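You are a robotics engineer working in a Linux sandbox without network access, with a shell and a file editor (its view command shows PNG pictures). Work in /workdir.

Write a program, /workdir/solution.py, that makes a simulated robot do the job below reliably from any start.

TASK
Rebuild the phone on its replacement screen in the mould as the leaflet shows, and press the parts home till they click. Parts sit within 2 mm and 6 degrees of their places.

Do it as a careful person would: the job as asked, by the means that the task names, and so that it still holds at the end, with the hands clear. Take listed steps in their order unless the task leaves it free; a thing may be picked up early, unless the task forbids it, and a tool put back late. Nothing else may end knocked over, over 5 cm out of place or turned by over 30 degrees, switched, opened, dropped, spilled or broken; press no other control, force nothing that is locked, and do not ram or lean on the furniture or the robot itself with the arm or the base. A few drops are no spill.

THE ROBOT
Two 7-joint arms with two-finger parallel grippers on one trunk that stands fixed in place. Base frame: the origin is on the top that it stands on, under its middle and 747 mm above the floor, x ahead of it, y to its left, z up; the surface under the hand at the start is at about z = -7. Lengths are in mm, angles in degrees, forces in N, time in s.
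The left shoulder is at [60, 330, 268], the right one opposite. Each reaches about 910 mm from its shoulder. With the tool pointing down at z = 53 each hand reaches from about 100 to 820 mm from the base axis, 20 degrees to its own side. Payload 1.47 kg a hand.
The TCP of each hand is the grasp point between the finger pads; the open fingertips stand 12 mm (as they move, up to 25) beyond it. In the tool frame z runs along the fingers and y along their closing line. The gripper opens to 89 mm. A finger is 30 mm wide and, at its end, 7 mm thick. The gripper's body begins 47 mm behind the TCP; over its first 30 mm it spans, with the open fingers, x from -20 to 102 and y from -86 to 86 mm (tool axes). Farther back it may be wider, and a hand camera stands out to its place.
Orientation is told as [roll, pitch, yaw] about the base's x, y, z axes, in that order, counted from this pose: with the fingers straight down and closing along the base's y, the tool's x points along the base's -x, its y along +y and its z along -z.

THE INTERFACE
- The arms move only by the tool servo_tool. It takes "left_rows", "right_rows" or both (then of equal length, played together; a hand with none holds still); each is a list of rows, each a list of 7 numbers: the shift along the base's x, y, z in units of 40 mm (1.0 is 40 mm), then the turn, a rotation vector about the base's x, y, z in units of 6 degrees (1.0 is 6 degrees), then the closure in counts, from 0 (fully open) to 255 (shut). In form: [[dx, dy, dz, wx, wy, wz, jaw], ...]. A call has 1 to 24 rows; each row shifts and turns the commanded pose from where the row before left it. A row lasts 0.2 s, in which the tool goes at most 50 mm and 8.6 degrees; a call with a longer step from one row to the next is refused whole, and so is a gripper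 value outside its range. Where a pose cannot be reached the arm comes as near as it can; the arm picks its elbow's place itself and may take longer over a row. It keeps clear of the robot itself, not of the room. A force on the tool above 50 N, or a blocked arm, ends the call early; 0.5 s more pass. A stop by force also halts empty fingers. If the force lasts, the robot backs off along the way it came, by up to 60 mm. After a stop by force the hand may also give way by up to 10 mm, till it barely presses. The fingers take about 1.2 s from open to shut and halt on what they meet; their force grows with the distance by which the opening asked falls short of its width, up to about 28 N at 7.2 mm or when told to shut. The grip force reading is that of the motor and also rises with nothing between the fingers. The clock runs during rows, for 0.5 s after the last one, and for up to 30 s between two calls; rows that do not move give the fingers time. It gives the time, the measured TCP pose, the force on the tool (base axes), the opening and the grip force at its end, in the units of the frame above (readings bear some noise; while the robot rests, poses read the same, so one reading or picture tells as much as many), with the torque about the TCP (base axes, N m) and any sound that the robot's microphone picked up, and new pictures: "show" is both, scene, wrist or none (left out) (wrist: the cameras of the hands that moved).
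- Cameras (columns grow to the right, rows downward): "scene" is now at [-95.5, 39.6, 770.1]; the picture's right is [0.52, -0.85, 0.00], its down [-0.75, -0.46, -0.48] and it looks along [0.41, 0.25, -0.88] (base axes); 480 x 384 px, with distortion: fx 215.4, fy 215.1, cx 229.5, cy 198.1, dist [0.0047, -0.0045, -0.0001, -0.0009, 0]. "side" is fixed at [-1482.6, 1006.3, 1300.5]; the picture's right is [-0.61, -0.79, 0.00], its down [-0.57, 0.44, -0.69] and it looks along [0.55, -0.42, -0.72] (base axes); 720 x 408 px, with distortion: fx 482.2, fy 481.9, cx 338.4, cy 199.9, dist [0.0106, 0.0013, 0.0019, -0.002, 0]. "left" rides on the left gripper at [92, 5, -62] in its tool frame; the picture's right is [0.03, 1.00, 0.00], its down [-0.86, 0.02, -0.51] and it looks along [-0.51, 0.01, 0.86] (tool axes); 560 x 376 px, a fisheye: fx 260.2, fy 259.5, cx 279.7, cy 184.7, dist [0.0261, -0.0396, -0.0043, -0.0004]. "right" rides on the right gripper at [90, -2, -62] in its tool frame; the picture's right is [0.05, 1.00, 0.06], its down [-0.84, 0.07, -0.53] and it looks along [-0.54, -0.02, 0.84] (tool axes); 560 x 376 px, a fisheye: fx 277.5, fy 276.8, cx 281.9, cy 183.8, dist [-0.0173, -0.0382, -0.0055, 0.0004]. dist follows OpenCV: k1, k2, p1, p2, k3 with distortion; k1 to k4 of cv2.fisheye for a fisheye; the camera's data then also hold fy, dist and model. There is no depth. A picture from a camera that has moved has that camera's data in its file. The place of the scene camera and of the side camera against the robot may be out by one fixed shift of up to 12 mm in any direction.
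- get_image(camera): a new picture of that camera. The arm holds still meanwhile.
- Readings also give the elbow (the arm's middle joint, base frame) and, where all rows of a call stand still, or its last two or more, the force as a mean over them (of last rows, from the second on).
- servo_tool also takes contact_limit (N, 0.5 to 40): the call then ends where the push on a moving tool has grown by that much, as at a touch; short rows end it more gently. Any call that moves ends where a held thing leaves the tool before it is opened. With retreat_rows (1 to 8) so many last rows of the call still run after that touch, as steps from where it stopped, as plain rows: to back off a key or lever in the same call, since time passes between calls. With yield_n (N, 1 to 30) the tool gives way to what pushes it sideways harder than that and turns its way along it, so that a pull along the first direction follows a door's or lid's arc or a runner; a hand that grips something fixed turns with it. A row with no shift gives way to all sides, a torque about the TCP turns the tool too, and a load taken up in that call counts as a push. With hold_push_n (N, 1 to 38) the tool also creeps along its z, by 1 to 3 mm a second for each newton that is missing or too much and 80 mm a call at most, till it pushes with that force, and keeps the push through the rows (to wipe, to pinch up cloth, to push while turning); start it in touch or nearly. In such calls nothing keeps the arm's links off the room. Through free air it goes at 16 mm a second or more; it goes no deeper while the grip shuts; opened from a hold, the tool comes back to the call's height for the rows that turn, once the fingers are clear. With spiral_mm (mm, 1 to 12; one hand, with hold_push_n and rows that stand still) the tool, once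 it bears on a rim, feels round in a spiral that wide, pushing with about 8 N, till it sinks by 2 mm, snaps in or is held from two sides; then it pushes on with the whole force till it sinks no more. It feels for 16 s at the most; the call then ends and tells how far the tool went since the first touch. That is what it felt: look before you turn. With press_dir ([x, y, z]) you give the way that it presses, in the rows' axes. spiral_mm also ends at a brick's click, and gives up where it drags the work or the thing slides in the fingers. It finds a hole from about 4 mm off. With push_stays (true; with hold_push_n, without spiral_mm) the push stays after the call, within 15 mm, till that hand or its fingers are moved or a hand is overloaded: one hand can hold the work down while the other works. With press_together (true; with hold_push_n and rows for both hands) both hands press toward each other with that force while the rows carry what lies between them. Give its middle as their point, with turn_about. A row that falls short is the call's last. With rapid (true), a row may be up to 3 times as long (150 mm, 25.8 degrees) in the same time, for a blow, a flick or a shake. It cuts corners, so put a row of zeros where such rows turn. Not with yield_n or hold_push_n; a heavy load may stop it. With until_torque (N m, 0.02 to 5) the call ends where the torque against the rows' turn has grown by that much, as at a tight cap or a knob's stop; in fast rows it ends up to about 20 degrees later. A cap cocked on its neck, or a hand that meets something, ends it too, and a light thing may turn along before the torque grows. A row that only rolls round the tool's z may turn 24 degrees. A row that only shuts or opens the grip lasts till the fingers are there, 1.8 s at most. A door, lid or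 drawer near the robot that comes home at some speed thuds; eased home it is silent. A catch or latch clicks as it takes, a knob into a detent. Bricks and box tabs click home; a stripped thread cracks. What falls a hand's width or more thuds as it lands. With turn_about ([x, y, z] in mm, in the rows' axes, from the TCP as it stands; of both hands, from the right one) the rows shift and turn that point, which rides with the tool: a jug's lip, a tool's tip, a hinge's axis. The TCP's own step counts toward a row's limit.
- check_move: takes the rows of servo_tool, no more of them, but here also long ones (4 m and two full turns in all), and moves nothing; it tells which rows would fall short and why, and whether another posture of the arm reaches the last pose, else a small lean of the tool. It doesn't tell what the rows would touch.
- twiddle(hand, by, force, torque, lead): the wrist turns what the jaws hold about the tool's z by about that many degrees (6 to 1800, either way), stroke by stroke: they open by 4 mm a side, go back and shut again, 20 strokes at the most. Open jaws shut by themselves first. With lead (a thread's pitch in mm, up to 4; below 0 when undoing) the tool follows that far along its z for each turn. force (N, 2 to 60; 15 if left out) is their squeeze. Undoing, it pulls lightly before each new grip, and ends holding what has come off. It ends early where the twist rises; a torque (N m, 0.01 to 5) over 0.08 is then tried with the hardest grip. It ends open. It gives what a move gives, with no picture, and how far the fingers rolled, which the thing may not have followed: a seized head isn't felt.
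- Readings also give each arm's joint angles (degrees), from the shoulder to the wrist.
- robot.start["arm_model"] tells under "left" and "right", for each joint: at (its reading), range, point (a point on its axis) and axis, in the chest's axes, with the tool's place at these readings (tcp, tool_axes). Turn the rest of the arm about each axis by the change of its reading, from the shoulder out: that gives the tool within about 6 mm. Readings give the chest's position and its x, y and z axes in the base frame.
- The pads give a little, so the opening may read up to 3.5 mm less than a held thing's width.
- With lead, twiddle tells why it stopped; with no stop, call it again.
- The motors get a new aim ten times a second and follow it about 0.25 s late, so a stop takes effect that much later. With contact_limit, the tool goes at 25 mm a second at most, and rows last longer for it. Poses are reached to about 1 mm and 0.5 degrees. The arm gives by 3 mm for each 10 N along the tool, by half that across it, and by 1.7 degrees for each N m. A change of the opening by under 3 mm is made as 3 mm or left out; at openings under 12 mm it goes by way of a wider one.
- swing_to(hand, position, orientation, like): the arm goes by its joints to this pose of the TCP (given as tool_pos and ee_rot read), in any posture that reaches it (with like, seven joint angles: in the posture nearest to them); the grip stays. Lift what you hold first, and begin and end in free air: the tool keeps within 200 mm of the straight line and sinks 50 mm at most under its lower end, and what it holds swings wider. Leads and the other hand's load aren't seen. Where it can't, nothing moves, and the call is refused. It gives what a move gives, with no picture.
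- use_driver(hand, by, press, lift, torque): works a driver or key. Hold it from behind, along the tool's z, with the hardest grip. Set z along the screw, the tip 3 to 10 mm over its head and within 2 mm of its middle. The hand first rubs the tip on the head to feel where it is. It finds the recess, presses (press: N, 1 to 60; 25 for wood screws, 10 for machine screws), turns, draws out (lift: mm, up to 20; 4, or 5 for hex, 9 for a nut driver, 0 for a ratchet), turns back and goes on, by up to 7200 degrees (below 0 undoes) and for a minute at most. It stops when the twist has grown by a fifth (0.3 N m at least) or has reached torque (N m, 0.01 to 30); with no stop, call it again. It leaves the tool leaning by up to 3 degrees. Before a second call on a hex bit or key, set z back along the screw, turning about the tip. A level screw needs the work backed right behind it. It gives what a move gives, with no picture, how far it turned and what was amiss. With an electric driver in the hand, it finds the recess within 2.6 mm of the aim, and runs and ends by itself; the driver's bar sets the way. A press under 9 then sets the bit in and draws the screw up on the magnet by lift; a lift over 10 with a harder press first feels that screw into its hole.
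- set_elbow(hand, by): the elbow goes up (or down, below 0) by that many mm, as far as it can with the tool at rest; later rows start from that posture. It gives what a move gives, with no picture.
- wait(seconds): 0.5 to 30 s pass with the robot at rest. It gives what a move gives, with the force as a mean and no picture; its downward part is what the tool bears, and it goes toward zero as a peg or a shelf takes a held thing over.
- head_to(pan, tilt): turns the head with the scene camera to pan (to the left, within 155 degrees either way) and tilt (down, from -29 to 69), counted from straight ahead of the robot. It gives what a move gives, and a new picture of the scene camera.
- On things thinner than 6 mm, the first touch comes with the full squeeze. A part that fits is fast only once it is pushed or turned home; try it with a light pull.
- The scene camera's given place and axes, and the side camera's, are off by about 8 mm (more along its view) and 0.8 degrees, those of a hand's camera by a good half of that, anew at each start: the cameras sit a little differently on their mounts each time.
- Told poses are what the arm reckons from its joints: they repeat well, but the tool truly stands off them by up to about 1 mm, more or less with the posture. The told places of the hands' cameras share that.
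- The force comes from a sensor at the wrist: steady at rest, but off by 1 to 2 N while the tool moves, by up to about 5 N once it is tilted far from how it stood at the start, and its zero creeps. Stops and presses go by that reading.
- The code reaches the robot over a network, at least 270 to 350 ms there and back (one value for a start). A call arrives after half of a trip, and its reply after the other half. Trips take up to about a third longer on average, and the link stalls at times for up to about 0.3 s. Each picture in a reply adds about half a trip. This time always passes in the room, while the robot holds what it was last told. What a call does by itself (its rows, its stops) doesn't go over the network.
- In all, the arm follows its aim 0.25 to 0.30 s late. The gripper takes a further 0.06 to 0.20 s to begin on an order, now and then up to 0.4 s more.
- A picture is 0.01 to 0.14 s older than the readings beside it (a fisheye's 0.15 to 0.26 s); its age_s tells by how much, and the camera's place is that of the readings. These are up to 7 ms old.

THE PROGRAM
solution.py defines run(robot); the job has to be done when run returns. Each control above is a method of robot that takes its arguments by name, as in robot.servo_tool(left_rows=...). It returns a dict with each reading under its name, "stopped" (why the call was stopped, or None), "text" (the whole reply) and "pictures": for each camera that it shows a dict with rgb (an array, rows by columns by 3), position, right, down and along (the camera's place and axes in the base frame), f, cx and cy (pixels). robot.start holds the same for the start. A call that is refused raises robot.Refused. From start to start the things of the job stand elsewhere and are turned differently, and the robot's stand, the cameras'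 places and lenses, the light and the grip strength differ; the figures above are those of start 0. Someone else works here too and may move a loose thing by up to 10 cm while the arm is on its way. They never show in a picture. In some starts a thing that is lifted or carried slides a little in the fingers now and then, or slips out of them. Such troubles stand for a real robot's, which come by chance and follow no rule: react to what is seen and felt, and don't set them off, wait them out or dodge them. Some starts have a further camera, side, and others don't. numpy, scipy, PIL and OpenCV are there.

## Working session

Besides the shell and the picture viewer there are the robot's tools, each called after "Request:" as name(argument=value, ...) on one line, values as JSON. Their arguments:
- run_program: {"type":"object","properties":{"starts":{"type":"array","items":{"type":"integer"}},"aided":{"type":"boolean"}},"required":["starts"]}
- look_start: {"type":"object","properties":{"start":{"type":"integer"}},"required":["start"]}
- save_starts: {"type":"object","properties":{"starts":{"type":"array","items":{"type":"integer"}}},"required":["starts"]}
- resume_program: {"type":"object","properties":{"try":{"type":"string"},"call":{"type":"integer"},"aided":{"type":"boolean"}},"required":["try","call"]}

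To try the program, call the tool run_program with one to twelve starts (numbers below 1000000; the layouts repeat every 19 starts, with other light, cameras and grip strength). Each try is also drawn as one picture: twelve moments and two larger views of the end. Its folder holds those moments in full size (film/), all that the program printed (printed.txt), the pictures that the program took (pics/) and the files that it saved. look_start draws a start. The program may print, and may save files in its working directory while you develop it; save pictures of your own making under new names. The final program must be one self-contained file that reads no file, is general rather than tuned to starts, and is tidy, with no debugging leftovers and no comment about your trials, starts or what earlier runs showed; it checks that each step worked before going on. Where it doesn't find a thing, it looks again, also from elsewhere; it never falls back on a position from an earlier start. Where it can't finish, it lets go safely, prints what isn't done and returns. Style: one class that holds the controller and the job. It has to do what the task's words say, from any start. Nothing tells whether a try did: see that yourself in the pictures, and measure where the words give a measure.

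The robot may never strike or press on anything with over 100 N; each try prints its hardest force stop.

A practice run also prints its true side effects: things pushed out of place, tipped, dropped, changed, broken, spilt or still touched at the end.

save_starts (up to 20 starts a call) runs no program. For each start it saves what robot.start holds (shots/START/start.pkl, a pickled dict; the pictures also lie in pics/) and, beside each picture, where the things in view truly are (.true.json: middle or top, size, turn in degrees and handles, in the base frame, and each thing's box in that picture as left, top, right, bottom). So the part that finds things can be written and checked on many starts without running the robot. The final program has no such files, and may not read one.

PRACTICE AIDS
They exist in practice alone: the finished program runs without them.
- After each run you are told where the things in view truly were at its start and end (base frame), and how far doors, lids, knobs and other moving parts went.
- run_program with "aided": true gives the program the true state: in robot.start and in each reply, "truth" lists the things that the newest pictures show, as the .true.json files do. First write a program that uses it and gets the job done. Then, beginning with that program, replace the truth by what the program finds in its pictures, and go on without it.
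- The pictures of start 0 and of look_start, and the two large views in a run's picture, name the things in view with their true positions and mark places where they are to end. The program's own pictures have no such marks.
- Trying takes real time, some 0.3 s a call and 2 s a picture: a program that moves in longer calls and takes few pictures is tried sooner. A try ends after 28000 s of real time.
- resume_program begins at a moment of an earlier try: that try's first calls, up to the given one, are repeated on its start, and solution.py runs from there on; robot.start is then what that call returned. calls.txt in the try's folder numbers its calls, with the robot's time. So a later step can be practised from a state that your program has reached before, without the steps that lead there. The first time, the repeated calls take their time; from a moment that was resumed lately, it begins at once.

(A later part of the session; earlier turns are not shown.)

```bash
cd /workdir && cat src/p5*.py
```

```text
    # ---- Finding things ----

    def record(self, tag, name, shots, **more):  # DEV
        import pickle  # DEV
        hand = shots[0].camera  # DEV
        self.records.append(dict(tag=tag, name=name, hand=hand, mount=self.mount[hand].copy(), scale=self.scale, gain=self.gain[hand].copy(), clock=self.reading["clock"], mould=self.mould.get(hand), phone=self.phone.copy(), seated=list(self.seated), truth=self.reading.get("truth"),  # DEV
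                                 shots=[dict(lens={k: v for k, v in s.lens.items() if k != "rgb"}, tool=s.tool, opening=s.opening, total=int(s.lens["rgb"].sum())) for s in shots], **more))  # DEV
        pickle.dump(self.records, open("records.pkl", "wb"))  # DEV

    def view_pose(self, hand, target, wrist, height=55.0, offset=35.0):
        """A pose as near over a place as the arm gets, with the camera on the side that an angle of the wrist gives."""
        distance, bearing = self.polar(hand, target)
        yaw, z = bearing + 180 + wrist, max(target[2] + height, self.mould[hand][2, 3] + 48)
        position = self.around(hand, max(distance, NEAREST), bearing, z) + turn([0, 0, yaw]) @ (offset, 0, 0)
        for arm, nearest, farthest in ((OTHER[hand], NEAREST_OTHER + 25, np.inf), (hand, NEAREST + 5, FARTHEST - 35)):
            distance, bearing = self.polar(arm, position)
            bearing = SIDE[arm] * max(SIDE[arm] * bearing, -MAST_BEARING if arm == hand else -180)
            position = self.around(arm, np.clip(distance, nearest, farthest), bearing, z)
        return pose_at(position, yaw)

    def view(self, hand, target, wrist, height=55.0, offset=35.0):
        """A picture of a place from a height, which is kept in the album."""
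        shot = self.look(hand, self.view_pose(hand, target, wrist, height, offset))
        self.album.append(SimpleNamespace(hand=hand, picture=shot.lens, tool=shot.tool, opening=shot.opening,
                                          centre=np.array(target), radius=45 + 0.7 * height, handled=[]))
        return shot

    def two_views(self, hand, target):
        """Pictures of a place from two sides, from which the fingers hide it least."""
        def behind_fingers(wrist):
            x, y, _ = carry(np.linalg.inv(self.view_pose(hand, target, wrist)), target)
            return max(x - max(abs(y) - 25, 0), 0)

        side = 1 if self.wrist_now(hand) > 0 else -1
        return [self.view(hand, target, min(way * np.array([80, 55, 105, 30, 130]), key=behind_fingers))
                for way in (side, -side)]

    def nearer_hand(self, place):
        return min(HANDS, key=lambda hand: self.polar(hand, place)[0])

    def find_mould(self):
        """Finds the mould roughly with the head camera, turning the head and the arms aside if need be."""
        picture = self.robot.start["pictures"]["scene"]
        for pan, bearing in ((0, 10), (35, -20), (-35, 40), (0, 60), (None, None)):
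            shot = self.make_shot("scene", picture)
            for peak in self.search(shot, "mould", np.array([280, 0, 15.0]), 520, 6):
                match = self.fit([shot], self.model("mould"), peak.pose, (20, 20, 0.01, 0.01, 0.01, 10), (1, 1))
                print("scene", match.pose[:3, 3].round(), round(yaw_of(match.pose)), round(match.likeness, 2))  # DEV
                if match.likeness > VERY_LIKE:
                    self.mould = {hand: match.pose.copy() for hand in HANDS}
                    return
            if pan is not None:
                for hand in HANDS:
                    self.park(hand, SIDE[hand] * bearing)
                picture = self.note(self.robot.head_to(pan=pan, tilt=62))["pictures"]["scene"]
        raise RuntimeError("the mould was not found")

    def calibrate(self, hand):
        """Measures the mould, its size and the place of a hand's camera together, from all round and by touch."""
        model, centre = self.model("mould"), self.mould[hand][:3, 3].copy()
        self.make_room(hand, [centre])
        self.jaws(hand, FULL_OPENING)
        side = 1 if self.wrist_now(hand) > 0 else -1
        shots = [self.view(hand, centre, side * wrist, height, offset) for wrist, height, offset in
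                 ((135, 110, 10), (85, 60, 30), (30, 130, 20), (-30, 60, 10), (-85, 100, 35), (-135, 60, 10))]
        self.mount[hand] = np.eye(4)
        sightings = []
        for shot in shots:
            guesses = [self.mould[hand]] + [peak.pose for peak in self.search(shot, "mould", centre, 60, 2)]
            match = max((self.fit([shot], model, guess, (10, 10, 10, 0.01, 0.01, 8), (6, 3)) for guess in guesses),
                        key=lambda match: match.likeness)
            sightings += [(shot.told[:3, :3], match.pose)] * (match.likeness > LIKE)
            print(round(match.likeness, 2), end=" ")  # DEV
        if len(sightings) < 2:
            raise RuntimeError(f"the {hand} hand does not see the mould")
        table = np.vstack([np.c_[np.eye(3), -axes] for axes, _ in sightings] + [0.1 * np.eye(3, 6, 3)])
        places = np.concatenate([pose[:3, 3] for _, pose in sightings] + [np.zeros(3)])
        centre, shift = np.linalg.lstsq(table, places, rcond=None)[0].reshape(2, 3)
        self.mount[hand] = pose_at(shift)
        match = SimpleNamespace(pose=pose_at(centre, yaw_of(sum(pose for _, pose in sightings))))
        for levels in ((6, 4, 2), (1,)):
            match = self.fit(shots, model, match.pose, (12, 12, 12, 0.01, 0.01, 5), levels, calibrate=True, resize=True)
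            for shot in shots:
                shot.clear = self.clear_pixels(shot)
        if match.likeness < LIKE:
            raise RuntimeError(f"the {hand} hand does not see the mould")
        self.mould[hand] = match.pose
        self.gain[hand] *= match.gain
        error = self.pad_height(hand) - match.pose[2, 3]
        self.mould[hand] = raised(match.pose, error)
        self.mount[hand][:3, 3] += shots[0].told[2, :3] * error
        print(self.mould[hand][:3, 3].round(2), round(yaw_of(match.pose), 2), between(np.eye(4), self.mount[hand]).round(2), round(self.scale, 4), round(match.likeness, 2))  # DEV
        self.record("cal", "mould", shots, pose=self.mould[hand])  # DEV

    def pad_height(self, hand):
        """Feels how high the mould's pad is, or its plate where the pad is too near an arm's base."""
        spots = [(self.leaned_in_reach(hand, self.mould[hand] @ pose_at((0, y * self.scale, 50), yaw)), level)
                 for y, level in ((0, 0.0), (40, PLATE), (-40, PLATE)) for yaw in (0, 180)]
        above, level = min(spots, key=lambda spot: self.strain(hand, spot[0]) - spot[1] / 20)
        self.jaws(hand, 0)
        self.travel(hand, above)
        above = self.aim[hand]
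        if not self.feel(hand, raised(above, level - 42), 2.0):
            raise RuntimeError(f"the {hand} hand does not feel the mould")
        self.play(hand, [raised(self.tool(hand), 4)] * 3)
        self.feel(hand, raised(self.aim[hand], -9), 0.7)
        height = self.fingertips(self.tool(hand), 0)[:, 2].min() - level * self.scale
        self.travel(hand, above)
        return height

    def overview(self, x, y, hand=None):
        """A picture from high over a spot on the table."""
        centre = carry(self.mould[self.working], (x, y, PEDESTAL))
        hand = hand or self.nearer_hand(centre)
        self.make_room(hand, [centre])
        self.jaws(hand, FULL_OPENING)
        wrist = 0 if self.polar(hand, centre)[0] < 250 else self.wrist_now(hand).clip(-80, 80)
        return self.view(hand, centre, wrist, 170, -10)

    def in_row(self, name, pose, heading):
        """How well, from 0 to 1, a place for one of the small parts lines up with the others along a heading."""
        others = [stand[:3, 3] for other, stand in self.stands.items() if other not in (name, *SHELLS)]
        along, across, _ = np.abs((np.reshape(others, (-1, 3)) - pose[:3, 3]) @ turn([0, 0, heading])).T
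        return min(np.sum(np.clip(1.2 - across / 15, 0, 1) * (along < 220)) / 2.5, 1) * (name not in SHELLS)

    def survey(self):
        """Looks over the rests on both sides of the mould, and notes where each part lies."""
        peaks = {name: [] for name in ORDER}

        def best(name):
            return max((peak.score for peak in peaks[name]), default=0)

        for x, y in ((-370, 0), (-200, 0), (200, 0), (370, 0), (340, -70), (210, -70), (-210, -70), (-340, -70)):
            if y and min(map(best, ORDER)) > 0.7:
                break
            shot, page = self.overview(x, y), self.album[-1]
            self.record("survey", None, [shot], centre=page.centre)  # DEV
            for name in ORDER:
                if best(name) < 0.88:
                    peaks[name] += self.search(shot, name, page.centre, page.radius, 3)
        self.note_stands({name: found for name, found in peaks.items() if best(name) > 0.4})
        print("survey", self.row_heading, {n: (round(best(n), 2), *self.places[n][:2, 3].round().astype(int).tolist(), round(yaw_of(self.places[n]))) for n in self.places})  # DEV

    def note_stands(self, peaks):
        """Chooses a place for each part among those that look like it; the small parts stand in rows."""
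        self.stands = {name: max(found, key=lambda peak: peak.score).pose for name, found in peaks.items()}
        votes = [sum(self.in_row(*stand, heading) for stand in self.stands.items()) for heading in range(180)]
        self.row_heading = np.argmax(sum(np.roll(votes, step) for step in range(-4, 5)))
        for name, found in peaks.items():
            place = max(found, key=lambda peak: peak.score + 0.2 * self.in_row(name, peak.pose, self.row_heading)).pose
            self.places[name] = self.stands[name] = place
            self.trails[name], self.last_seen[name] = [place[:3, 3]], len(self.album)

    def backdrop(self, hand, pose):
        """What lies under a part that is at the mould."""
        if np.linalg.norm(pose[:3, 3] - self.mould[hand][:3, 3]) < 150:
            return self.model("mould", *self.seated), self.mould[hand] @ self.phone
        return None

    def seat(self, hand, name):
        """Where a part is let go: in its place or, unless it lies the right way up, where it will tip over."""
        phone = self.mould[hand] @ self.phone
        if not self.roll[name]:
            return phone @ pose_at(np.multiply(SEATS[name], self.scale))
        if self.roll[name] == 90:
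            return phone @ pose_at((0, 0, PHONE), axes=turn([0, -TOPPLE, 0]))
        brinks = [self.mould[hand] @ pose_at(np.r_[np.multiply(BRINK, sides), POST + 0.5] * self.scale, 90)
                  for sides in ((-1, -1), (1, -1), (-1, 1), (1, 1))]
        return max(brinks, key=lambda brink: min(240, *(self.polar(arm, brink[:3, 3])[0] for arm in HANDS)))

    def each_way_up(self, name):
        """Sets a part's model on each of the faces in turn that the part may have landed on."""
        for self.roll[name] in ROLLS.get(name, (0,)) if self.carried[name] or self.misses[name] else (0,):
            yield self.model(name)

    def shows_colour(self, shots, name, pose):
        """Tells whether the middle of a small part is coloured, as it is on the top alone."""
        top = self.model(name).corners[:, 2].max()
        points = carry(pose, lattice((-1, -1, top), (1, 1, top), (3, 3, 1)))[None]
        return any(np.ptp(self.sample(shot, points)[0].mean((0, 1))) > 22 for shot in shots)

    def measure_phone(self, hand, shots):
        """Measures the mould anew, and where the phone lies in its play."""
        built = self.model("mould", *self.seated)
        whole = self.fit(shots, built, self.mould[hand], (1, 1, 0.3, 0.01, 0.01, 0.5), (3, 2))
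        if whole.likeness < LIKE:
            print("   mould unlike", round(whole.likeness, 2))  # DEV
            return
        self.mould[hand] = whole.pose
        if "frame" in self.seated and len(shots) > 1:
            phone = self.fit(shots, self.model(*self.seated), whole.pose @ self.phone,
                             (0.7, 0.7, 0.01, 0.01, 0.01, 0.7), (2, 1), (self.model("mould"), whole.pose))
            if phone.visible > 0.4 and phone.likeness > LIKE:
                self.phone = np.linalg.inv(whole.pose) @ phone.pose

    def settle_fit(self, shots, name, guess, spread, backdrop, tilt=(12, 12)):
        """Fits a part at the slope of a guess, or at another slope where that matches clearly better."""
        model = self.model(name)
        levels = (3, 2, 1) if np.ptp(model.corners[:, :2], axis=0).min() > 15 else (2, 1)
        level = self.fit(shots, model, guess, (*spread[:3], 0.01, 0.01, spread[3]), levels, backdrop)
        sloping = self.fit(shots, model, guess, (*spread[:3], *tilt, spread[3]), (2, 1), backdrop, start=level.pose)
        return sloping if sloping.likeness > level.likeness + 0.02 else level

    def variants(self, shot, name, poses):
        """Poses found from above and those that look much the same, in the order in which a picture favours them."""
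        model, plain = self.model(name), name in PLAIN and not self.roll[name]
        shifts, yaws = PLAIN[name] if plain else (0,), (0, 180) if plain or model.roll == 90 else (0,)
        poses = [pose @ pose_at((shift, 0, 0), yaw) for pose, shift, yaw in product(poses, shifts, yaws)]
        return sorted(poses, key=lambda pose: -self.compare(shot, model, pose, model.coarsest).likeness)

    def pick_out(self, shots, name, guess, backdrop):
        """Matches of a part anywhere near a guess in two pictures, at any height."""
        heights, matches = self.mould[shots[0].camera][2, 3] + np.arange(MAT, HOVER, 3.0), []
        for shot, other in (shots, shots[::-1]):
            eye = self.eye(shot)[:3, 3]
            for peak in self.search(shot, name, guess[:3, 3], 30, 2):
                ray = peak.pose[:3, 3] - eye
                poses = [pose_at(eye + ray * (z - eye[2]) / ray[2], yaw_of(peak.pose)) for z in heights]
                pose = self.variants(other, name, poses)[0]
                matches.append(self.settle_fit(shots, name, pose, (4, 4, 4, 12), backdrop))
        return matches

    def leaning(self, shots, name, match, backdrop):
        """Matches of a part that leans on something, about where it has been matched lying flat."""
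        self.roll[name] = match.roll
        poses = [moved(levelled(match.pose), (0, 0, 0, 0, slope, 0)) for slope in (-45, 45)]
        return [self.settle_fit(shots, name, pose, (4, 4, 4, 12), backdrop) for pose in poses]

    def pale_level(self, shot, centre):
        """The brightness that parts a rest's dark top from its pale pedestals, round a place in a picture."""
        seen, clear = self.sample(shot, centre + lattice((-40, -40, 0), (40, 40, 0), (21, 21, 1))[None], 2)
        greys = seen[(clear > 0) & (np.ptp(seen, axis=-1) < 15), 1]
        return 1.45 * np.clip(np.percentile(np.r_[greys, 50], 40), 50, 80) + 5

    def least_credit(self, hand, name):
        """How well a match has to fit; more is asked of the first sight of a part, above all off the pedestals."""
        if self.carried[name] or name in SHELLS:
            return LIKE
        return max(SURE + 0.12 * self.fallen(hand, name) - 0.03 * len(self.misses[name]), LIKE)

    def level_with_others(self, hand, name, pose):
        """The pose of a part on its pedestal, drawn toward the height that all the small parts' pedestals have."""
        if name in SHELLS:
            self.rest_rise = 0.0
            return pose
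        self.rises[name] = pose[2, 3] - self.mould[hand][2, 3] - PEDESTAL
        self.rest_rise = np.median(list(self.rises.values()))
        excess = (self.rises[name] - self.rest_rise) * (len(self.rises) > 2)
        return raised(pose, np.clip(excess, -0.6, 0.6) - excess)

    def locate(self, hand, name, tracked):
        """Measures a part from close by. Gives its likeness, or 0 unless it is about where it was thought to be.

        A part that has been tracked so far is not given up for one poor look.
        """
        laid_in, last, roll = self.at_seat(hand, name), self.places.pop(name), self.roll[name]
        guess, middle = levelled(last), last[:3, 3]
        self.make_room(hand, [middle, self.mould[hand][:3, 3]])
        shots = self.two_views(hand, middle)
        self.close_shots = [(shot, self.pale_level(shot, middle)) for shot in shots]
        if self.backdrop(hand, guess):
            self.measure_phone(hand, [self.without(shot, name, guess) for shot in shots])
        backdrop, matches = self.backdrop(hand, guess), []
        for model in self.each_way_up(name):
            body = model.boxes[0].mean(0) * (1, 1, 0) * self.scale
            guesses = [guess, guess @ pose_at(body, model.symmetry / 2) @ pose_at(-body)] + [last] * (tilt_of(last) > 6)
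            matches += [self.settle_fit(shots, name, pose, (4, 4, 4, 15), backdrop) for pose in guesses]
        if max(match.credit - 0.15 * bool(match.roll) for match in matches) < VERY_LIKE:
            matches += [match for _ in self.each_way_up(name) for match in self.pick_out(shots, name, guess, backdrop)]
            flat = max(matches, key=lambda match: match.likeness * (not match.roll))
            if self.carried[name] and name not in (*PLAIN, *POCKETED) and 0.3 < flat.likeness < VERY_LIKE:
                matches += self.leaning(shots, name, flat, backdrop)
        for match in matches:
            self.roll[name] = match.roll
            match.credit -= self.look_alike(name, match.pose)
            if match.credit > LIKE and name in POCKETED and match.roll != 90:
                match.credit -= 0.25 * (self.shows_colour(shots, name, match.pose) == bool(match.roll))
            astray = apart(match.pose[:3, 3], middle)
            if match.credit > LIKE and (match.roll or astray > 25):
                match.credit -= self.seen_before(hand, name, match)
            askew = laid_in and abs(wrap(yaw_of(match.pose) - yaw_of(guess), self.model(name).symmetry)) > 25
            match.score = match.credit - astray / 300 - 0.05 * bool(match.roll) - 0.15 * askew
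        best = max(matches, key=lambda match: match.score)
        print(" locate", name, hand, best.roll or "", {r: round(max(m.credit for m in matches if m.roll == r), 2) for r in {m.roll for m in matches}}, len(matches), "off guess", between(guess, best.pose).round(1), "z", round(best.pose[2, 3] - self.mould[hand][2, 3], 2))  # DEV
        self.record("locate", name, shots, guess=guess, pose=best.pose, likeness=best.likeness, roll=best.roll)  # DEV
        self.roll[name], self.matches = best.roll, matches  # DEV
        self.places[name], self.roll[name] = best.pose, best.roll
        stayed = tracked and best.roll == roll != 0 and np.linalg.norm(best.pose[:3, 3] - middle) < 3
        if best.credit + 0.2 * stayed < self.least_credit(hand, name):
            self.misses[name].append(middle)
            self.places[name], self.roll[name] = last, roll
            if len(self.misses[name]) > 1 and not tracked:
                del self.places[name]
            return 0.0
        self.carried[name] |= self.fallen(hand, name)
        if not self.carried[name]:
            self.places[name] = self.stands[name] = self.level_with_others(hand, name, best.pose)
        for page in self.album:
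            page.handled.append((name, best.pose))
        return best.credit * (apart(best.pose[:3, 3], middle) < 25)

    def old_shot(self, page):
        """The picture on a page of the album, less the parts that have been handled since."""
        shot = self.make_shot(page.hand, page.picture, page.tool, page.opening)
        for name, pose in page.handled:
            shot = self.without(shot, name, pose, 2.5)
        return shot

    def look_alike(self, name, pose):
        """What speaks against a match at a bare pedestal, sunk in the phone, or where the fingers found nothing."""
        middle, rolled = pose[:3, 3], bool(self.roll[name])
        blanks = 0.3 * rolled * sum(apart(blank, middle) < 3 for blank in self.blanks)
        if any(self.carried[other] and apart(stand[:3, 3], middle) < 8 for other, stand in self.stands.items()):
            return blanks + (0.4 if rolled else 0.2) * (name not in SHELLS)
        (x, y, z), backdrop = self.on_table(middle), self.backdrop(self.working, pose)
        floor = min(SEATS[name][2], SEATS["battery"][2])
        sunk = abs(x) < 60 and abs(y) < 28 and z < floor - (0.7 if rolled else 2.3)
        return blanks + 0.4 * bool(sunk or (rolled and backdrop and self.overlap(middle[None], *backdrop)[0] > 2))

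    def seen_before(self, hand, name, match, earlier=None):
        """What speaks against a match for a lost part: that the same was there to be seen before the loss."""
        middle = match.pose[:3, 3]
        pages = [page for page in self.album[:self.last_seen[name]] if apart(page.centre, middle) < page.radius]
        if not (self.carried[name] or match.roll) or not (earlier or pages):
            return 0.0
        before = self.fit([earlier or self.old_shot(pages[-1])], self.model(name), match.pose,
                          (2, 2, 0.01, 0.01, 0.01, 3), (2, 1), self.backdrop(hand, match.pose))
        return max(before.likeness * np.sqrt(before.visible) - match.likeness + 0.35, 0)

    def second_looks(self, name):
        """Pictures of where a lost part may be, each with its page and, if there is one, the same view before."""
        pages = self.album[:self.last_seen[name]]
        numbers = []
        for point in self.trails[name]:
            numbers += [k for k, page in enumerate(pages) if apart(page.centre, point) < page.radius - 10][:-3:-1]
        numbers += [k for k, page in enumerate(pages) if page.radius > 150][:4]
        for page in (pages[k] for k in dict.fromkeys(numbers)):
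            self.make_room(page.hand, [page.centre])
            self.jaws(page.hand, np.clip(page.opening, 0, FULL_OPENING))
            yield self.look(page.hand, page.tool), page, self.old_shot(page)
        for x, y in product(range(-450, 451, 150), (-90, 60)):
            yield self.overview(x, y), self.album[-1], None

    def sightings(self, name, shot, page, earlier):
        """Where a picture seems to show a lost part: a score, a pose and a roll for each place."""
        mould = self.mould[page.hand][:3, 3]
        for model in self.each_way_up(name):
            peaks = self.search(shot, name, np.r_[page.centre[:2], mould[2] + TRAY], page.radius, 4, earlier)
            if apart(page.centre, mould) < page.radius + 40:
                peaks += self.search(shot, name, mould + (0, 0, PHONE), 70, 2, earlier)
            for peak in peaks:
                match = max((self.settle_fit([shot], name, pose, (4, 4, 4, 12), self.backdrop(page.hand, pose))
                             for pose in self.variants(shot, name, [peak.pose])[:2]), key=lambda match: match.credit)
                doubts = bool(model.roll) + 2 * sum(apart(miss, match.pose[:3, 3]) < 20 for miss in self.misses[name])
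                astray = min((apart(point, match.pose[:3, 3]) for point in self.trails[name]), default=0)
                score = match.credit + peak.bonus - 0.1 * doubts - min(astray / 600, 0.35)
                if not self.carried[name] and match.credit > LIKE:
                    score += 0.3 * self.in_row(name, match.pose, self.row_heading)
                if score > 0.3:
                    score -= self.look_alike(name, match.pose) + self.seen_before(page.hand, name, match, earlier)
                    yield score, match.pose, model.roll

    def look_round(self, name):
        """Looks for a lost part back along its way and then all over the mat, less choosy with each picture."""
        best = (0.3, None, 0)
        for count, (shot, page, earlier) in enumerate(self.second_looks(name)):
            best = max([best, *self.sightings(name, shot, page, earlier)], key=lambda sighting: sighting[0])
            self.record("again", name, [shot] + [earlier] * bool(earlier), centre=page.centre, radius=page.radius, pose=best[1], handled=list(page.handled))  # DEV
            if best[0] > 0.97 - 0.02 * count:
                break
        if best[1] is None:
            raise LookupError(f"the {name} was not found")
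        print("   sighting", count, round(best[0], 2), best[1][:3, 3].round(), best[2])  # DEV
        self.places[name], self.roll[name] = best[1:]
        self.attempts, self.patience = 0, 10 if best[0] > 0.95 else 5 if best[0] > 0.8 else 3
```

```bash
cd /workdir && cat chk.py | head -60; cat u98.py; cat u109.py; cat u108.py
```

```text
# chk.py RUN start:x,y,z,yaw ...  (true frame pose at the end) -> phone just before the cover, and hidden parts' offsets
from dev import *
run=sys.argv[1]; tiles=[]; B=fake(9)
for a in sys.argv[2:]:
    s,v=a.split(':'); x,y,z,yaw=map(float,v.split(',')); M=S.pose_at((x,y,z-3.8),yaw); got=[]
    for f in sorted(glob.glob(f'runs/{run}_start{s}/pics/*.png'),key=lambda f:-int(f.split('/')[-1].split('_')[0]))[:60]:
        L=json.load(open(f[:-4]+'.json')); h=f.split('_')[-1][:-4]
        if h not in S.HANDS or S.apart(L['position'],(x,y))>140 or L['position'][2]-z>135: continue
        L['rgb']=cv2.imread(f)[...,::-1].copy(); B.working=h; B.scales[h]=1.0; shot=B.make_shot(h,L)
        built=B.model('mould',*S.ORDER[:-1])
        ms=[B.fit([shot],built,S.moved(M,(dx,dy,0,0,0,0)),(8,8,8,1,1,3),(6,3,2)) for dx,dy in ((0,0),(5,0),(-5,0),(0,5),(0,-5))]
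        m=max(ms,key=lambda m:m.likeness); m=B.fit([shot],built,m.pose,(3,3,3,1,1,1),(2,1))
        bat=B.compare(shot,B.model('battery'),m.pose@S.pose_at(S.SEATS['battery']),2).likeness
        if m.likeness>0.55 and bat>0.6: got.append((shot,m,f))
        if len(got)==4: break
    out=[]
    for n in S.POCKETED+('socket board',)*0:
        r=[]
        for shot,m,f in got:
            seat=m.pose@S.pose_at(S.SEATS[n]); k=B.fit([shot],B.model(n),seat,(2,2,.01,.01,.01,6),(2,1),(B.model('mould',*[o for o in S.ORDER[:-1] if o!=n]),m.pose)); r.append((k.likeness,S.between(seat,k.pose)))
        l,o=max(r,key=lambda r:r[0]); out.append('%s %.1fmm %.0fdeg (%.2f)'%(n[:4],np.hypot(*o[:2]),abs(o[5])*(n!='motor'),l))
    print(s,' '.join(out))
    X,Y=np.meshgrid(np.arange(-66,66,.36),np.arange(33,-33,-.36)); halves=[]
    for side,(shot,m,f) in ((0,got[0]),(1,got[-1])):
        im=B.sample(shot,S.carry(m.pose,np.dstack([X,Y,0*X+6])))[0]; halves.append(np.array_split(im,2,1)[side])
    im=gam(np.hstack(halves)); cv2.putText(im,s,(150,30),0,.6,(255,255,0),2); tiles.append(im)
tiles+=[0*tiles[0]]*(-len(tiles)%3)
cv2.imwrite('v/a.png',np.vstack([np.hstack(tiles[k:k+3]) for k in range(0,len(tiles),3)])[...,::-1])
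from u97 import *
import io,contextlib
def calibrated(run,h,M):
    B=fake(9); P=pics(run); B.reading=dict(B.robot.start); B.record=lambda *a,**k:None
    first=[p for p in P if p[1]==h and p[0]>0][:6]; B.mould={k:M.copy() for k in S.HANDS}; B.working=h
    def shot(p,opening=88.8):
        n,h,L,f=p; L=dict(L,rgb=cv2.imread(f)[...,::-1].copy()); a=np.array(L['along']); r=np.array(L['right']); yaw=np.degrees(np.arctan2(a[1],a[0]))
        tool=S.pose_at(L['position'],yaw)@S.pose_at((91,0,-62)); return B.make_shot(h,L,tool,opening)
    it=iter(first); B.view=lambda *a: shot(next(it)); B.make_room=B.jaws=lambda *a:None; B.pad_height=lambda h:M[2,3]
    B.calibrate(h); return B,{p[0]:p for p in P},shot
if __name__=='__main__':
    B,P,shot=calibrated('078_start1011','left',S.pose_at((251,-29,17.2),-84)); T=S.pose_at((325,328,8),157)
    for n in (56,78,577):
        s=shot(P[n])
        for k in B.search(s,'cover',np.array([325,328,10.]),100,2):
            m=B.settle_fit([s],'cover',k.pose,(4,4,4,12),None); print(n,round(k.score,2),S.between(T,k.pose).round(),round(m.credit,2),S.between(T,m.pose).round())
    g=B.search(shot(P[78]),'cover',np.array([325,328,10.]),100,2)[0].pose
    for pair in ((553,555),(597,599)):
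        B.places={'cover':g}; B.two_views=lambda *a:[shot(P[n]) for n in pair]; B.locate('left','cover',True)
        for m in B.matches: print('    ',round(m.credit,2),S.between(T,m.pose).round())
from u97 import *
B=fake(9); M=S.pose_at((252,54,2),0); ims=[]; hf=55; out=[]
for p in pics('085_start6004'):
    if p[0]<170: continue
    near=S.apart(p[2]['position'],M[:3,3])<115 and p[2]['position'][2]<200; out.append(str(p[0])+p[1][0] if near else '.')
    if near:
        s=load(B,p); X,Y=np.meshgrid(np.linspace(-hf,hf,200),np.linspace(.75*hf,-.75*hf,150)); im,c=B.sample(s,S.carry(M,np.dstack([X,Y,0*X]))); ims.append(label(gam(im*c[...,None]),f'{p[0]}{p[1][0]}'))
print(' '.join(out).replace('. ','.')); save('a',grid(ims[::max(len(ims)//24,1)][:24],6))
from u98 import *
B,P,shot=calibrated('085_start6017','right',S.pose_at((186,232,13.2),-93)); h='right'
for pairs,seated in (([(403,404),(418,419)],S.ORDER[:6]),([(629,630),(640,641),(654,655),(664,665),(678,679),(688,689),(701,702),(713,714),(1093,1094),(1107,1108)],[n for n in S.ORDER[:-1] if n!='motor'])):
    for pair in pairs:
        B.seated=list(seated); B.carried['motor']=True; B.places={'motor':B.seat(h,'motor')}; B.two_views=lambda *a:[shot(P[n],0) for n in pair]
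        with contextlib.redirect_stdout(io.StringIO()): c=B.locate(h,'motor',True)
        print(pair,round(c,2),B.offset(h,'motor'),S.between(np.eye(4),B.phone)[[0,1,5]],B.mould[h][:3,3],[B.on_table(P[n][2]['position']).round() for n in pair] if pair[0] in(403,629) else '',[round(m.visible,2) for m in B.matches[0].matches])
```

```bash
cd /workdir && cat src/p3_vision.py
```

```text
    # ---- Cameras ----

    def make_shot(self, camera, picture, tool=None, opening=0.0):
        """A picture with all that is needed to measure in it."""
        axes = np.array([picture["right"], picture["down"], picture["along"]], float).T
        told = pose_at(picture["position"], axes=Rotation.from_matrix(axes).as_matrix())
        shot = SimpleNamespace(camera=camera, lens=picture, told=told, tool=tool, opening=opening, dimmest=0.6,
                               rgb=np.asarray(picture["rgb"], np.float32) / self.gain[camera], blurred={})
        shot.clear = self.clear_pixels(shot)
        return shot

    def eye(self, shot):
        return shot.told @ self.mount[shot.camera]

    def project(self, shot, points):
        """The pixels at which points of the base frame show."""
        eye, lens = self.eye(shot), shot.lens
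        x, y, z = np.moveaxis((points - eye[:3, 3]) @ eye[:3, :3], -1, 0)
        k = lens["dist"]
        if lens["model"] == "fisheye":
            r = np.hypot(x, y) + 1e-9
            angle = np.arctan2(r, z)
            a2 = np.minimum(angle, 1.2) ** 2
            gain = angle * (1 + a2 * (k[0] + a2 * (k[1] + a2 * (k[2] + a2 * k[3])))) / r
            u, v = gain * x, gain * y
        else:
            x, y = x / np.maximum(z, 1.0), y / np.maximum(z, 1.0)
            r2 = np.minimum(x * x + y * y, 4.0)
            gain = 1 + r2 * (k[0] + r2 * (k[1] + r2 * k[4]))
            u = gain * x + 2 * k[2] * x * y + k[3] * (r2 + 2 * x * x)
            v = gain * y + 2 * k[3] * x * y + k[2] * (r2 + 2 * y * y)
        return np.stack([lens["f"] * u + lens["cx"], lens["fy"] * v + lens["cy"]], -1)

    def clear_pixels(self, shot):
        """1 where a picture shows the room, 0 where it shows the gripper or the rim of the lens."""
        clear = np.zeros(shot.rgb.shape[:2], np.uint8)
        clear[2:-2, 2:-2] = 1
        if shot.tool is None:
            return clear
        rows, columns = np.indices(clear.shape)
        clear[np.hypot(columns - shot.lens["cx"], rows - shot.lens["cy"]) > 0.475 * clear.shape[1]] = 0
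        slack = 7.0 if np.allclose(self.mount[shot.camera], np.eye(4)) else 0.8
        tip, half = -self.tip_length(shot.opening), shot.opening / 2
        boxes = [(20, -60, 60, 44, 60)]
        for reach, thick, low, high in ((15, 7, 0, 12), (15, 13, 12, 30), (19, 32, 30, 70)):
            boxes += [(reach, half, half + thick, tip + low, tip + high),
                      (reach, -half - thick, -half, tip + low, tip + high)]
        for reach, y0, y1, z0, z1 in boxes:
            self.blank(clear, shot, shot.tool, np.array([-reach, y0, z0]) - slack, np.array([reach, y1, z1]) + slack)
        return clear

    def blank(self, clear, shot, pose, low, high):
        """Takes the pixels that show a box out of the clear view."""
        pixels = self.project(shot, carry(pose, lattice(low, high, (5, 5, 2))))
        cv2.fillConvexPoly(clear, cv2.convexHull(np.rint(pixels).astype(np.int32)), 0)

    def without(self, shot, name, pose, margin=1.5):
        """A picture less what a part hides in it."""
        rest = SimpleNamespace(**{**vars(shot), "clear": shot.clear.copy()})
        corners = self.model(name).corners * self.scale
        self.blank(rest.clear, shot, pose, corners.min(0) - margin, corners.max(0) + margin)
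        return rest

    @staticmethod
    def tip_length(opening):
        """How far the fingertips stand beyond the TCP; they swing on links 55 mm long."""
        return float(np.sqrt(55.0 ** 2 - (opening / 2 - 8.9) ** 2)) - 30.0

    def sample(self, shot, points, coarse=1):
        """The colours that a picture shows at a grid of points, and where they are in clear view."""
        if coarse not in shot.blurred:
            shot.blurred[coarse] = blur(shot.rgb, 0.7 * coarse) if coarse > 1 else shot.rgb
        pixels = self.project(shot, points).astype(np.float32)
        colours = cv2.remap(shot.blurred[coarse], pixels, None, cv2.INTER_LINEAR, borderMode=cv2.BORDER_REPLICATE)
        return colours, cv2.remap(shot.clear, pixels, None, cv2.INTER_NEAREST).astype(np.float32)

    # ---- Drawn models ----

    def model(self, *names):
        """The convex slabs that draw one thing as it lies, or several as they sit together in the mould."""
        roll = self.roll[names[0]]
        if (names, roll) not in self.models:
            self.models[names, roll] = self.new_model(names, roll)
        return self.models[names, roll]

    @staticmethod
    def new_model(names, roll):
        slabs, paints, axes = [], [], turn([0, roll, 0]).round()
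        for name in names:
            shift = SEATS[name] if len(names) > 1 else (0, 0, 0)
            for colour, x0, x1, y0, y1, z0, z1, radius, *wall in SHAPES[name]:
                pieces = [outline(x0, x1, y0, y1, radius)]
                if wall:
                    outer, w = pieces[0], wall[0]
                    inner = outline(x0 + w, x1 - w, y0 + w, y1 - w, radius - w)
                    pieces = [np.array([outer[k - 1], outer[k], inner[k], inner[k - 1]]) for k in range(len(outer))]
                if (name, colour) not in paints:
                    paints.append((name, colour))
                levels = np.linspace(z0, z1, int((z1 - z0) / 3.1) + 2)
                slabs += [SimpleNamespace(corners=np.r_[at_height(piece, high), at_height(piece, low)] + shift,
                                          paint=paints.index((name, colour)), capped=high == z1, thick=high > low)
                          for low, high in zip(levels, levels[1:]) for piece in pieces]
        slabs.sort(key=lambda slab: round(slab.corners[0, 2], 3))
        corners = np.concatenate([slab.corners for slab in slabs]) @ axes.T
        if roll:
            corners -= (corners[:, 0].min() + corners[:, 0].max()) / 2, 0, corners[:, 2].min()
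        for slab, end in zip(slabs, np.cumsum([len(slab.corners) for slab in slabs])):
            slab.span = slice(end - len(slab.corners), end)
        boxes = np.array([(corners[slab.span].min(0), corners[slab.span].max(0)) for slab in slabs if slab.capped])
        shades = (0.5, 1) if roll == 90 else (1, 0.45)
        colours = np.float32([np.multiply(COLOURS[colour], shade) for _, colour in paints for shade in shades])
        return SimpleNamespace(slabs=slabs, corners=corners, boxes=boxes, colours=colours, front=axes[:, 2], roll=roll,
                               face=(np.max if roll else np.median)(boxes[:, 1, 2]),
                               symmetry=360 if roll == 90 else SYMMETRY.get(names[0], 360 - roll),
                               vivid=2.0 if roll else VIVID.get(names[0], 2.0),
                               glare=GLOSSY.get(names[0], 999), finest=1 + (names[0] in GLOSSY),
                               coarsest=2 if names[0] in POCKETED else 6 if names[0] in SHELLS else 3)

    @staticmethod
    def paint(canvas, model, pixels, toward=(0, 0, 1), first=1):
        """Draws the numbers of a model's paints, given the pixels of its corners and the way toward the eye."""
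        pixels = np.rint(np.clip(pixels, -4000, 8000) * 16).astype(np.int32)
        order = -1 if model.front @ toward < 0 else 1
        for slab in model.slabs[::order]:
            corners = pixels[slab.span][::order].copy()
            if slab.thick:
                cv2.fillConvexPoly(canvas, cv2.convexHull(corners), first + 2 * slab.paint + 1, cv2.LINE_8, 4)
            if slab.capped or order < 0:
                cv2.fillConvexPoly(canvas, corners[:len(corners) // 2], first + 2 * slab.paint, cv2.LINE_8, 4)

    def blocks_beside(self, mould, point):
        """The corners of the phone and of each block of the mould that rises beside a low point, and may hide it."""
        point = carry(np.linalg.inv(mould), point) / self.scale
        if point[2] > -3:
            return
        if self.seated:
            rim = self.model("screen").slabs[0].corners[:, :2]
            yield carry(mould, np.r_[at_height(rim, 0), at_height(rim, PHONE)] * self.scale)
        for low, high in self.model("mould").boxes:
            if high[2] > max(low[2] + 1, point[2] + 3) and np.any(point[:2] != point[:2].clip(low[:2], high[:2])):
                yield carry(mould, np.array(list(product(*zip((*low[:2], point[2]), high)))) * self.scale)

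    def compare(self, shot, model, pose, coarse=1, backdrop=None):
        """Draws a model where the picture should show it, and tells how it would have to move to match.

        Gives the normal equations of a shift, a turn and a growth (in percent) of the model, and its
        likeness to the picture. A backdrop is a further (model, pose) that lies under it and stays put.
        """
        eye, coarse = self.eye(shot)[:3, 3], max(coarse, model.finest)
        along = unit(pose[:3, 3] - eye)
        right = unit(pose[:3, 0] - along * (along @ pose[:3, 0]))
        axes = np.array([right, np.cross(along, right), along]).T
        focal, fine = shot.lens["f"] / coarse, 4

        def flatten(points):
            local = (points - eye) @ axes
            return focal * local[..., :2] / np.maximum(local[..., 2:], 20.0)

        corners = flatten(carry(pose, model.corners * self.scale))
        origin = np.floor(np.maximum(corners.min(0), -1.2 * focal)) - 8
        width, height = (np.minimum(corners.max(0), 1.2 * focal) + 9 - origin).astype(int)
        columns, rows = np.meshgrid(np.arange(width) + origin[0], np.arange(height) + origin[1])
        rays = np.dstack([columns, rows, np.full_like(rows, focal)]) @ axes.T
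        seen, clear = self.sample(shot, eye + rays, coarse)

        canvas = np.zeros((height * fine, width * fine), np.uint8)
        colours = model.colours
        if backdrop:
            behind = flatten(carry(backdrop[1], backdrop[0].corners * self.scale))
            self.paint(canvas, backdrop[0], (behind - origin + 0.5) * fine - 0.5, first=1 + len(colours))
            colours = np.r_[colours, backdrop[0].colours]
            for block in self.blocks_beside(backdrop[1], carry(pose, (0, 0, model.face))):
                cv2.fillConvexPoly(clear, cv2.convexHull(np.rint(flatten(block) - origin).astype(np.int32)), 0)
        self.paint(canvas, model, (corners - origin + 0.5) * fine - 0.5, -along @ pose[:3, :3])
        seen, colours = matte(seen, model.glare), matte(colours, model.glare)
        used = np.flatnonzero(np.bincount(canvas[::2, ::2].ravel())[1:])
        shares = np.dstack([blur(cv2.resize(cv2.compare(canvas, int(k) + 1, cv2.CMP_EQ), (width, height),
                                            interpolation=cv2.INTER_AREA).astype(np.float32) / 255, 0.95)
                            for k in used])
        mine = used < len(model.colours)
        own = shares[..., mine].sum(-1)
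        weight = clear * (own > 0.03)
        result = SimpleNamespace(normal=np.zeros((7, 7)), pull=np.zeros(7), likeness=0.0, gain=np.ones(3),
                                 off_colour=1.0, visible=float((own * clear).sum() / (own.sum() + 1e-6)))
        if (own * clear).sum() < 12:
            return result

        bare = np.clip(1 - shares.sum(-1), 0, 1)
        outside = clear * (bare > 0.97) + np.float32(1e-5)
        room, square = (blur(image * outside[..., None], 2.0) / blur(outside, 2.0)[..., None]
                        for image in (seen, seen ** 2))
        clutter = np.abs(square - room ** 2).mean(-1) * blur(bare, 2.0)
        room *= bare[..., None]
        table = (shares * clear[..., None]).reshape(-1, len(used))
        moments, sums = table.T @ table, table.T @ (seen - room).reshape(-1, 3)
        nominal = colours[used]
        result.gain = (nominal * sums).sum(0) / (nominal * (moments @ nominal)).sum(0)
        nominal = nominal * np.clip(result.gain.mean(), shot.dimmest, 1.6)
        fitted = np.linalg.solve(moments + 3 * np.eye(len(used)), sums + 3 * nominal).astype(np.float32)
        drawn = shares @ fitted + room
        light = blur((seen * drawn).sum(-1) * clear + 1, 6.0) / blur((drawn * drawn).sum(-1) * clear + 1, 6.0)
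        drawn *= light[..., None]

        def detail(image):
            smooth = blur(image * clear[..., None], 3.5) / (blur(clear, 3.5)[..., None] + 1e-4)
            return (image - smooth)[weight > 0]

        ground = (seen * (clear * (1 - own))[..., None]).sum((0, 1)) / ((clear * (1 - own)).sum() + 1e-3)
        alone = shares[..., mine] @ nominal[mine] + (1 - own)[..., None] * ground
        real, expected, pattern = (detail(tones(blur(image, 0.7), model.vivid))
                                   for image in (seen, shares @ nominal + room, alone))
        found = pattern + real - expected
        result.likeness = float(agreement((found * pattern).sum(), (found ** 2).sum(), (pattern ** 2).sum()))
        means = [np.average(tones(image, model.vivid), (0, 1), own ** 2 * clear)
                 for image in (seen, shares @ nominal + room)]
        result.off_colour = float(off_colour(*means, model.vivid))
        result.tint = (means[0] - means[1]) / (1, model.vivid, model.vivid)  # DEV
        result.seen, result.drawn, result.clear, result.fitted = seen, drawn, clear, (used, fitted, np.diag(moments))  # DEV

        drawn, seen = contrasts(drawn, 1.0), contrasts(seen, 1.0)
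        error = detail(drawn - seen)
        slopes = np.stack([detail(cv2.Sobel(drawn, -1, dx, 1 - dx, ksize=1) / 2) for dx in (1, 0)], -1)
        strength = (slopes ** 2).sum((1, 2))
        misfit = (error ** 2).sum(-1)
        noise = float((misfit * strength).sum() / (strength.sum() + 1e-6)) + 2.0
        result.cost = float(np.sqrt(misfit + 100).sum() - 10 * len(misfit))  # DEV
        result.error = (seen - drawn, flatten, origin, eye, axes, focal)  # DEV
        keep = strength > 0.15 * strength.mean()
        trust = 1 / (noise + 0.7 * misfit + 8 * clutter[weight > 0])[keep] / 20

        inverse = np.linalg.inv(pose)
        start, ways = carry(inverse, eye), rays[weight > 0][keep] @ pose[:3, :3]
        points = start + ways * ((model.face * self.scale - start[2]) / np.minimum(ways[:, 2], -1.0))[:, None]
        motions = [np.broadcast_to(axis, points.shape) for axis in np.eye(3)]
        motions += [np.cross(np.radians(axis), points) for axis in np.eye(3)] + [points / 100]
        here = flatten(carry(pose, points))
        flow = np.stack([(flatten(carry(pose, points + 0.01 * motion)) - here) * 100 for motion in motions], -1)
        jacobian = (slopes[keep] @ flow).reshape(-1, 7)
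        weighted = jacobian * np.repeat(trust, 3)[:, None]
        result.normal, result.pull = weighted.T @ jacobian, weighted.T @ error[keep].ravel()
        return result

    def fit(self, shots, model, guess, spread, levels=(3, 2, 1), backdrop=None, calibrate=False, resize=False,
            start=None):
        """The pose near a guess at which a model best matches some pictures.

        spread tells how far the guess may be off, along and about the model's axes. With calibrate the
        place of the camera on its hand is fitted as well, with resize the size of the phone.
        """
        pose, camera = (guess if start is None else start).copy(), shots[0].camera
        spreads = np.r_[spread, 3.0 if resize else 1e-4, MOUNT_SPREAD if calibrate else np.full(6, 1e-4)]
        wobble = np.diag(np.square(ARM_WOBBLE)) * (len(shots) > 1)
        for coarse in levels:
            for _ in range(8):
                normal = np.diag(spreads ** -2.0)
                offsets = np.r_[between(guess, pose), 100 * (self.scale - 1) * resize,
                                between(np.eye(4), self.mount[camera]) * calibrate]
                pull = -normal @ offsets
                matches = [self.compare(shot, model, pose, coarse, backdrop) for shot in shots]
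                for shot, match in zip(shots, matches):
                    seen_from = np.linalg.inv(self.eye(shot)) @ pose
                    link = np.eye(7, 13)
                    for k, nudge in enumerate(np.eye(6) * 0.01):
                        link[:6, 7 + k] = 100 * between(seen_from, moved(np.eye(4), -nudge) @ seen_from)
                    softened = np.linalg.inv(np.eye(7) + match.normal @ wobble)
                    normal += link.T @ softened @ match.normal @ link
                    pull += link.T @ softened @ match.pull
                step = np.linalg.solve(normal, pull)
                pose = moved(pose, step[:6])
                if resize:
                    self.scales[camera] *= 1 + step[6] / 100
                if calibrate:
                    self.mount[camera] = moved(self.mount[camera], step[7:])
                if np.abs(step).max() < 0.04 * coarse ** 2:
                    break
        visible = np.array([match.visible for match in matches])
        weights = visible * [abs(unit(pose[:3, 3] - shot.told[:3, 3]) @ pose[:3, 2]) for shot in shots]
        likeness = float(weights @ [match.likeness for match in matches] / (weights.sum() + 1e-6))
        credit = likeness * np.sqrt(visible.max()) - min(match.off_colour for match in matches)
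        return SimpleNamespace(pose=pose, likeness=likeness, visible=float(visible.max()), credit=credit,
                               matches=matches, doubt=np.sqrt(np.diag(np.linalg.inv(normal))[:6]),  # DEV
                               gain=np.median([match.gain for match in matches], axis=0), roll=model.roll)

    def search(self, shot, name, centre, radius, count=3, earlier=None):
        """Level poses, within a radius of a centre, at which a picture looks most like a thing.

        Places that have changed since an earlier picture get a bonus.
        """
        model = self.model(name)
        corners = model.corners[:, :2] * self.scale
        length = np.ptp(corners, axis=0).max()
        pixel = np.linalg.norm(self.eye(shot)[:3, 3] - centre) / shot.lens["f"]
        cell = max(length / 44, 0.8 * pixel, 0.7)
        half = np.ceil(np.abs(corners).max(0) / cell + (0 if name == "mould" else 2)).astype(int)
        canvas = np.zeros(4 * (2 * half[::-1] + 1), np.uint8)
        self.paint(canvas, model, (corners / cell + half + 0.5) * 4 - 0.5)

        reach = int(radius / cell)
        size = reach + int(np.hypot(*half)) + 1
        across = np.arange(-size, size + 1) * cell
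        grid = np.dstack([*np.meshgrid(across, across), np.full((len(across),) * 2, model.face)]) + centre
        seen, clear = self.sample(shot, grid, max(1, int(cell / pixel)))
        if not clear.any():
            return []
        then, known = self.sample(earlier or shot, grid, max(1, int(cell / pixel)))
        news = changes(seen, then) * clear * known
        colourfulness = np.ptp(seen[clear > 0], axis=-1)
        mat = np.median(seen[clear > 0][colourfulness >= np.percentile(colourfulness, 80)], axis=0)
        grounds = [COLOURS["rest"], mat, COLOURS["steel"]][:3 if length < 55 else 2]
        filling = (blur(seen * clear[..., None], 5.0) + 1e-4 * mat) / (blur(clear, 5.0)[..., None] + 1e-4)
        seen = tones(matte(np.where(clear[..., None] > 0, blur(seen, 0.6), filling), model.glare), model.vivid)
        palettes = [matte(np.r_[[ground], model.colours].astype(np.float32), model.glare) for ground in grounds]
        stamps = [tones(blur(cv2.resize(palette[canvas], tuple(2 * half + 1), interpolation=cv2.INTER_AREA),
                             float(np.hypot(0.6, pixel / cell))), model.vivid) for palette in palettes]
        rows, columns = np.indices((2 * reach + 1,) * 2) - reach
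        beyond = np.hypot(rows, columns) > reach
        window, peaks = tuple(2 * half + 1), []
        for yaw in np.arange(0, model.symmetry, np.clip(300 * cell / length, 7.5, 22.5)):
            axes = turn([0, 0, yaw])[:2, :2]
            warp = np.c_[axes, size - axes @ (reach + half)]
            view, fresh = (cv2.warpAffine(image, warp, tuple(2 * (reach + half) + 1), borderMode=cv2.BORDER_REPLICATE,
                                          flags=cv2.INTER_LINEAR | cv2.WARP_INVERSE_MAP) for image in (seen, news))
            mean, square, fresh = (cv2.blur(image, window)[half[1]:-half[1], half[0]:-half[0]]
                                   for image in (view, view ** 2, fresh))
            bonus = 0.3 * np.minimum(fresh / (0.08 if length < 20 else 0.3), 1)
            energy = np.abs(square - mean ** 2).sum(-1) * np.prod(window)
            for stamp in stamps:
                penalty = off_colour(mean, stamp.mean((0, 1)), model.vivid)
                stamp = stamp - stamp.mean((0, 1))
                score = agreement(cv2.matchTemplate(view, stamp, cv2.TM_CCORR), energy, float((stamp ** 2).sum()))
                score += bonus - penalty
                score[beyond] = 0
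                top = (score == cv2.dilate(score, np.ones((9, 9)))) & (score > 0.3)
                for value, extra, column, row in sorted(zip(score[top], bonus[top], columns[top], rows[top]))[-count:]:
                    pose = pose_at(centre + np.r_[axes @ (column, row) * cell, 0], yaw)
                    peaks.append(SimpleNamespace(pose=pose, score=float(value), bonus=float(extra)))
        found = []
        for peak in sorted(peaks, key=lambda peak: -peak.score):
            if len(found) < count and all(apart(peak.pose[:3, 3], other.pose[:3, 3]) > length / 3 for other in found):
                found.append(peak)
        return found
```

```bash
cd /workdir && nproc && (timeout 500 python3 chk.py 085 6005:259,-86,16,-50 6006:277,-143,21,-89 6008:251,-29,21,-84 6009:325,266,18,-93 6012:197,283,24,-92 6013:289,-5,21,-88 6015:231,311,19,-89 6018:315,-64,19,-85 6021:267,268,22,-90 6022:281,13,25,-86; cp v/a.png v/chk085.png)
```

```text
2
6005 came 0.1mm 3deg (0.91) earp 0.5mm 0deg (0.94) moto 0.7mm 0deg (0.88)
6006 came 0.2mm 0deg (0.91) earp 0.7mm 0deg (0.92) moto 0.5mm 0deg (0.89)
6008 came 0.4mm 1deg (0.91) earp 0.3mm 0deg (0.94) moto 0.5mm 0deg (0.94)
6009 came 0.2mm 1deg (0.79) earp 0.3mm 1deg (0.90) moto 0.5mm 0deg (0.89)
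6012 came 0.3mm 1deg (0.92) earp 0.5mm 0deg (0.94) moto 0.5mm 0deg (0.90)
6013 came 0.6mm 1deg (0.91) earp 0.3mm 0deg (0.92) moto 0.1mm 0deg (0.92)
6015 came 0.2mm 0deg (0.90) earp 0.5mm 1deg (0.91) moto 0.3mm 0deg (0.92)
6018 came 0.6mm 1deg (0.91) earp 0.5mm 0deg (0.91) moto 0.7mm 0deg (0.89)
6021 came 0.1mm 1deg (0.88) earp 0.6mm 0deg (0.94) moto 0.9mm 0deg (0.88)
6022 came 0.0mm 3deg (0.87) earp 0.2mm 3deg (0.91) moto 0.3mm 0deg (0.92)
```

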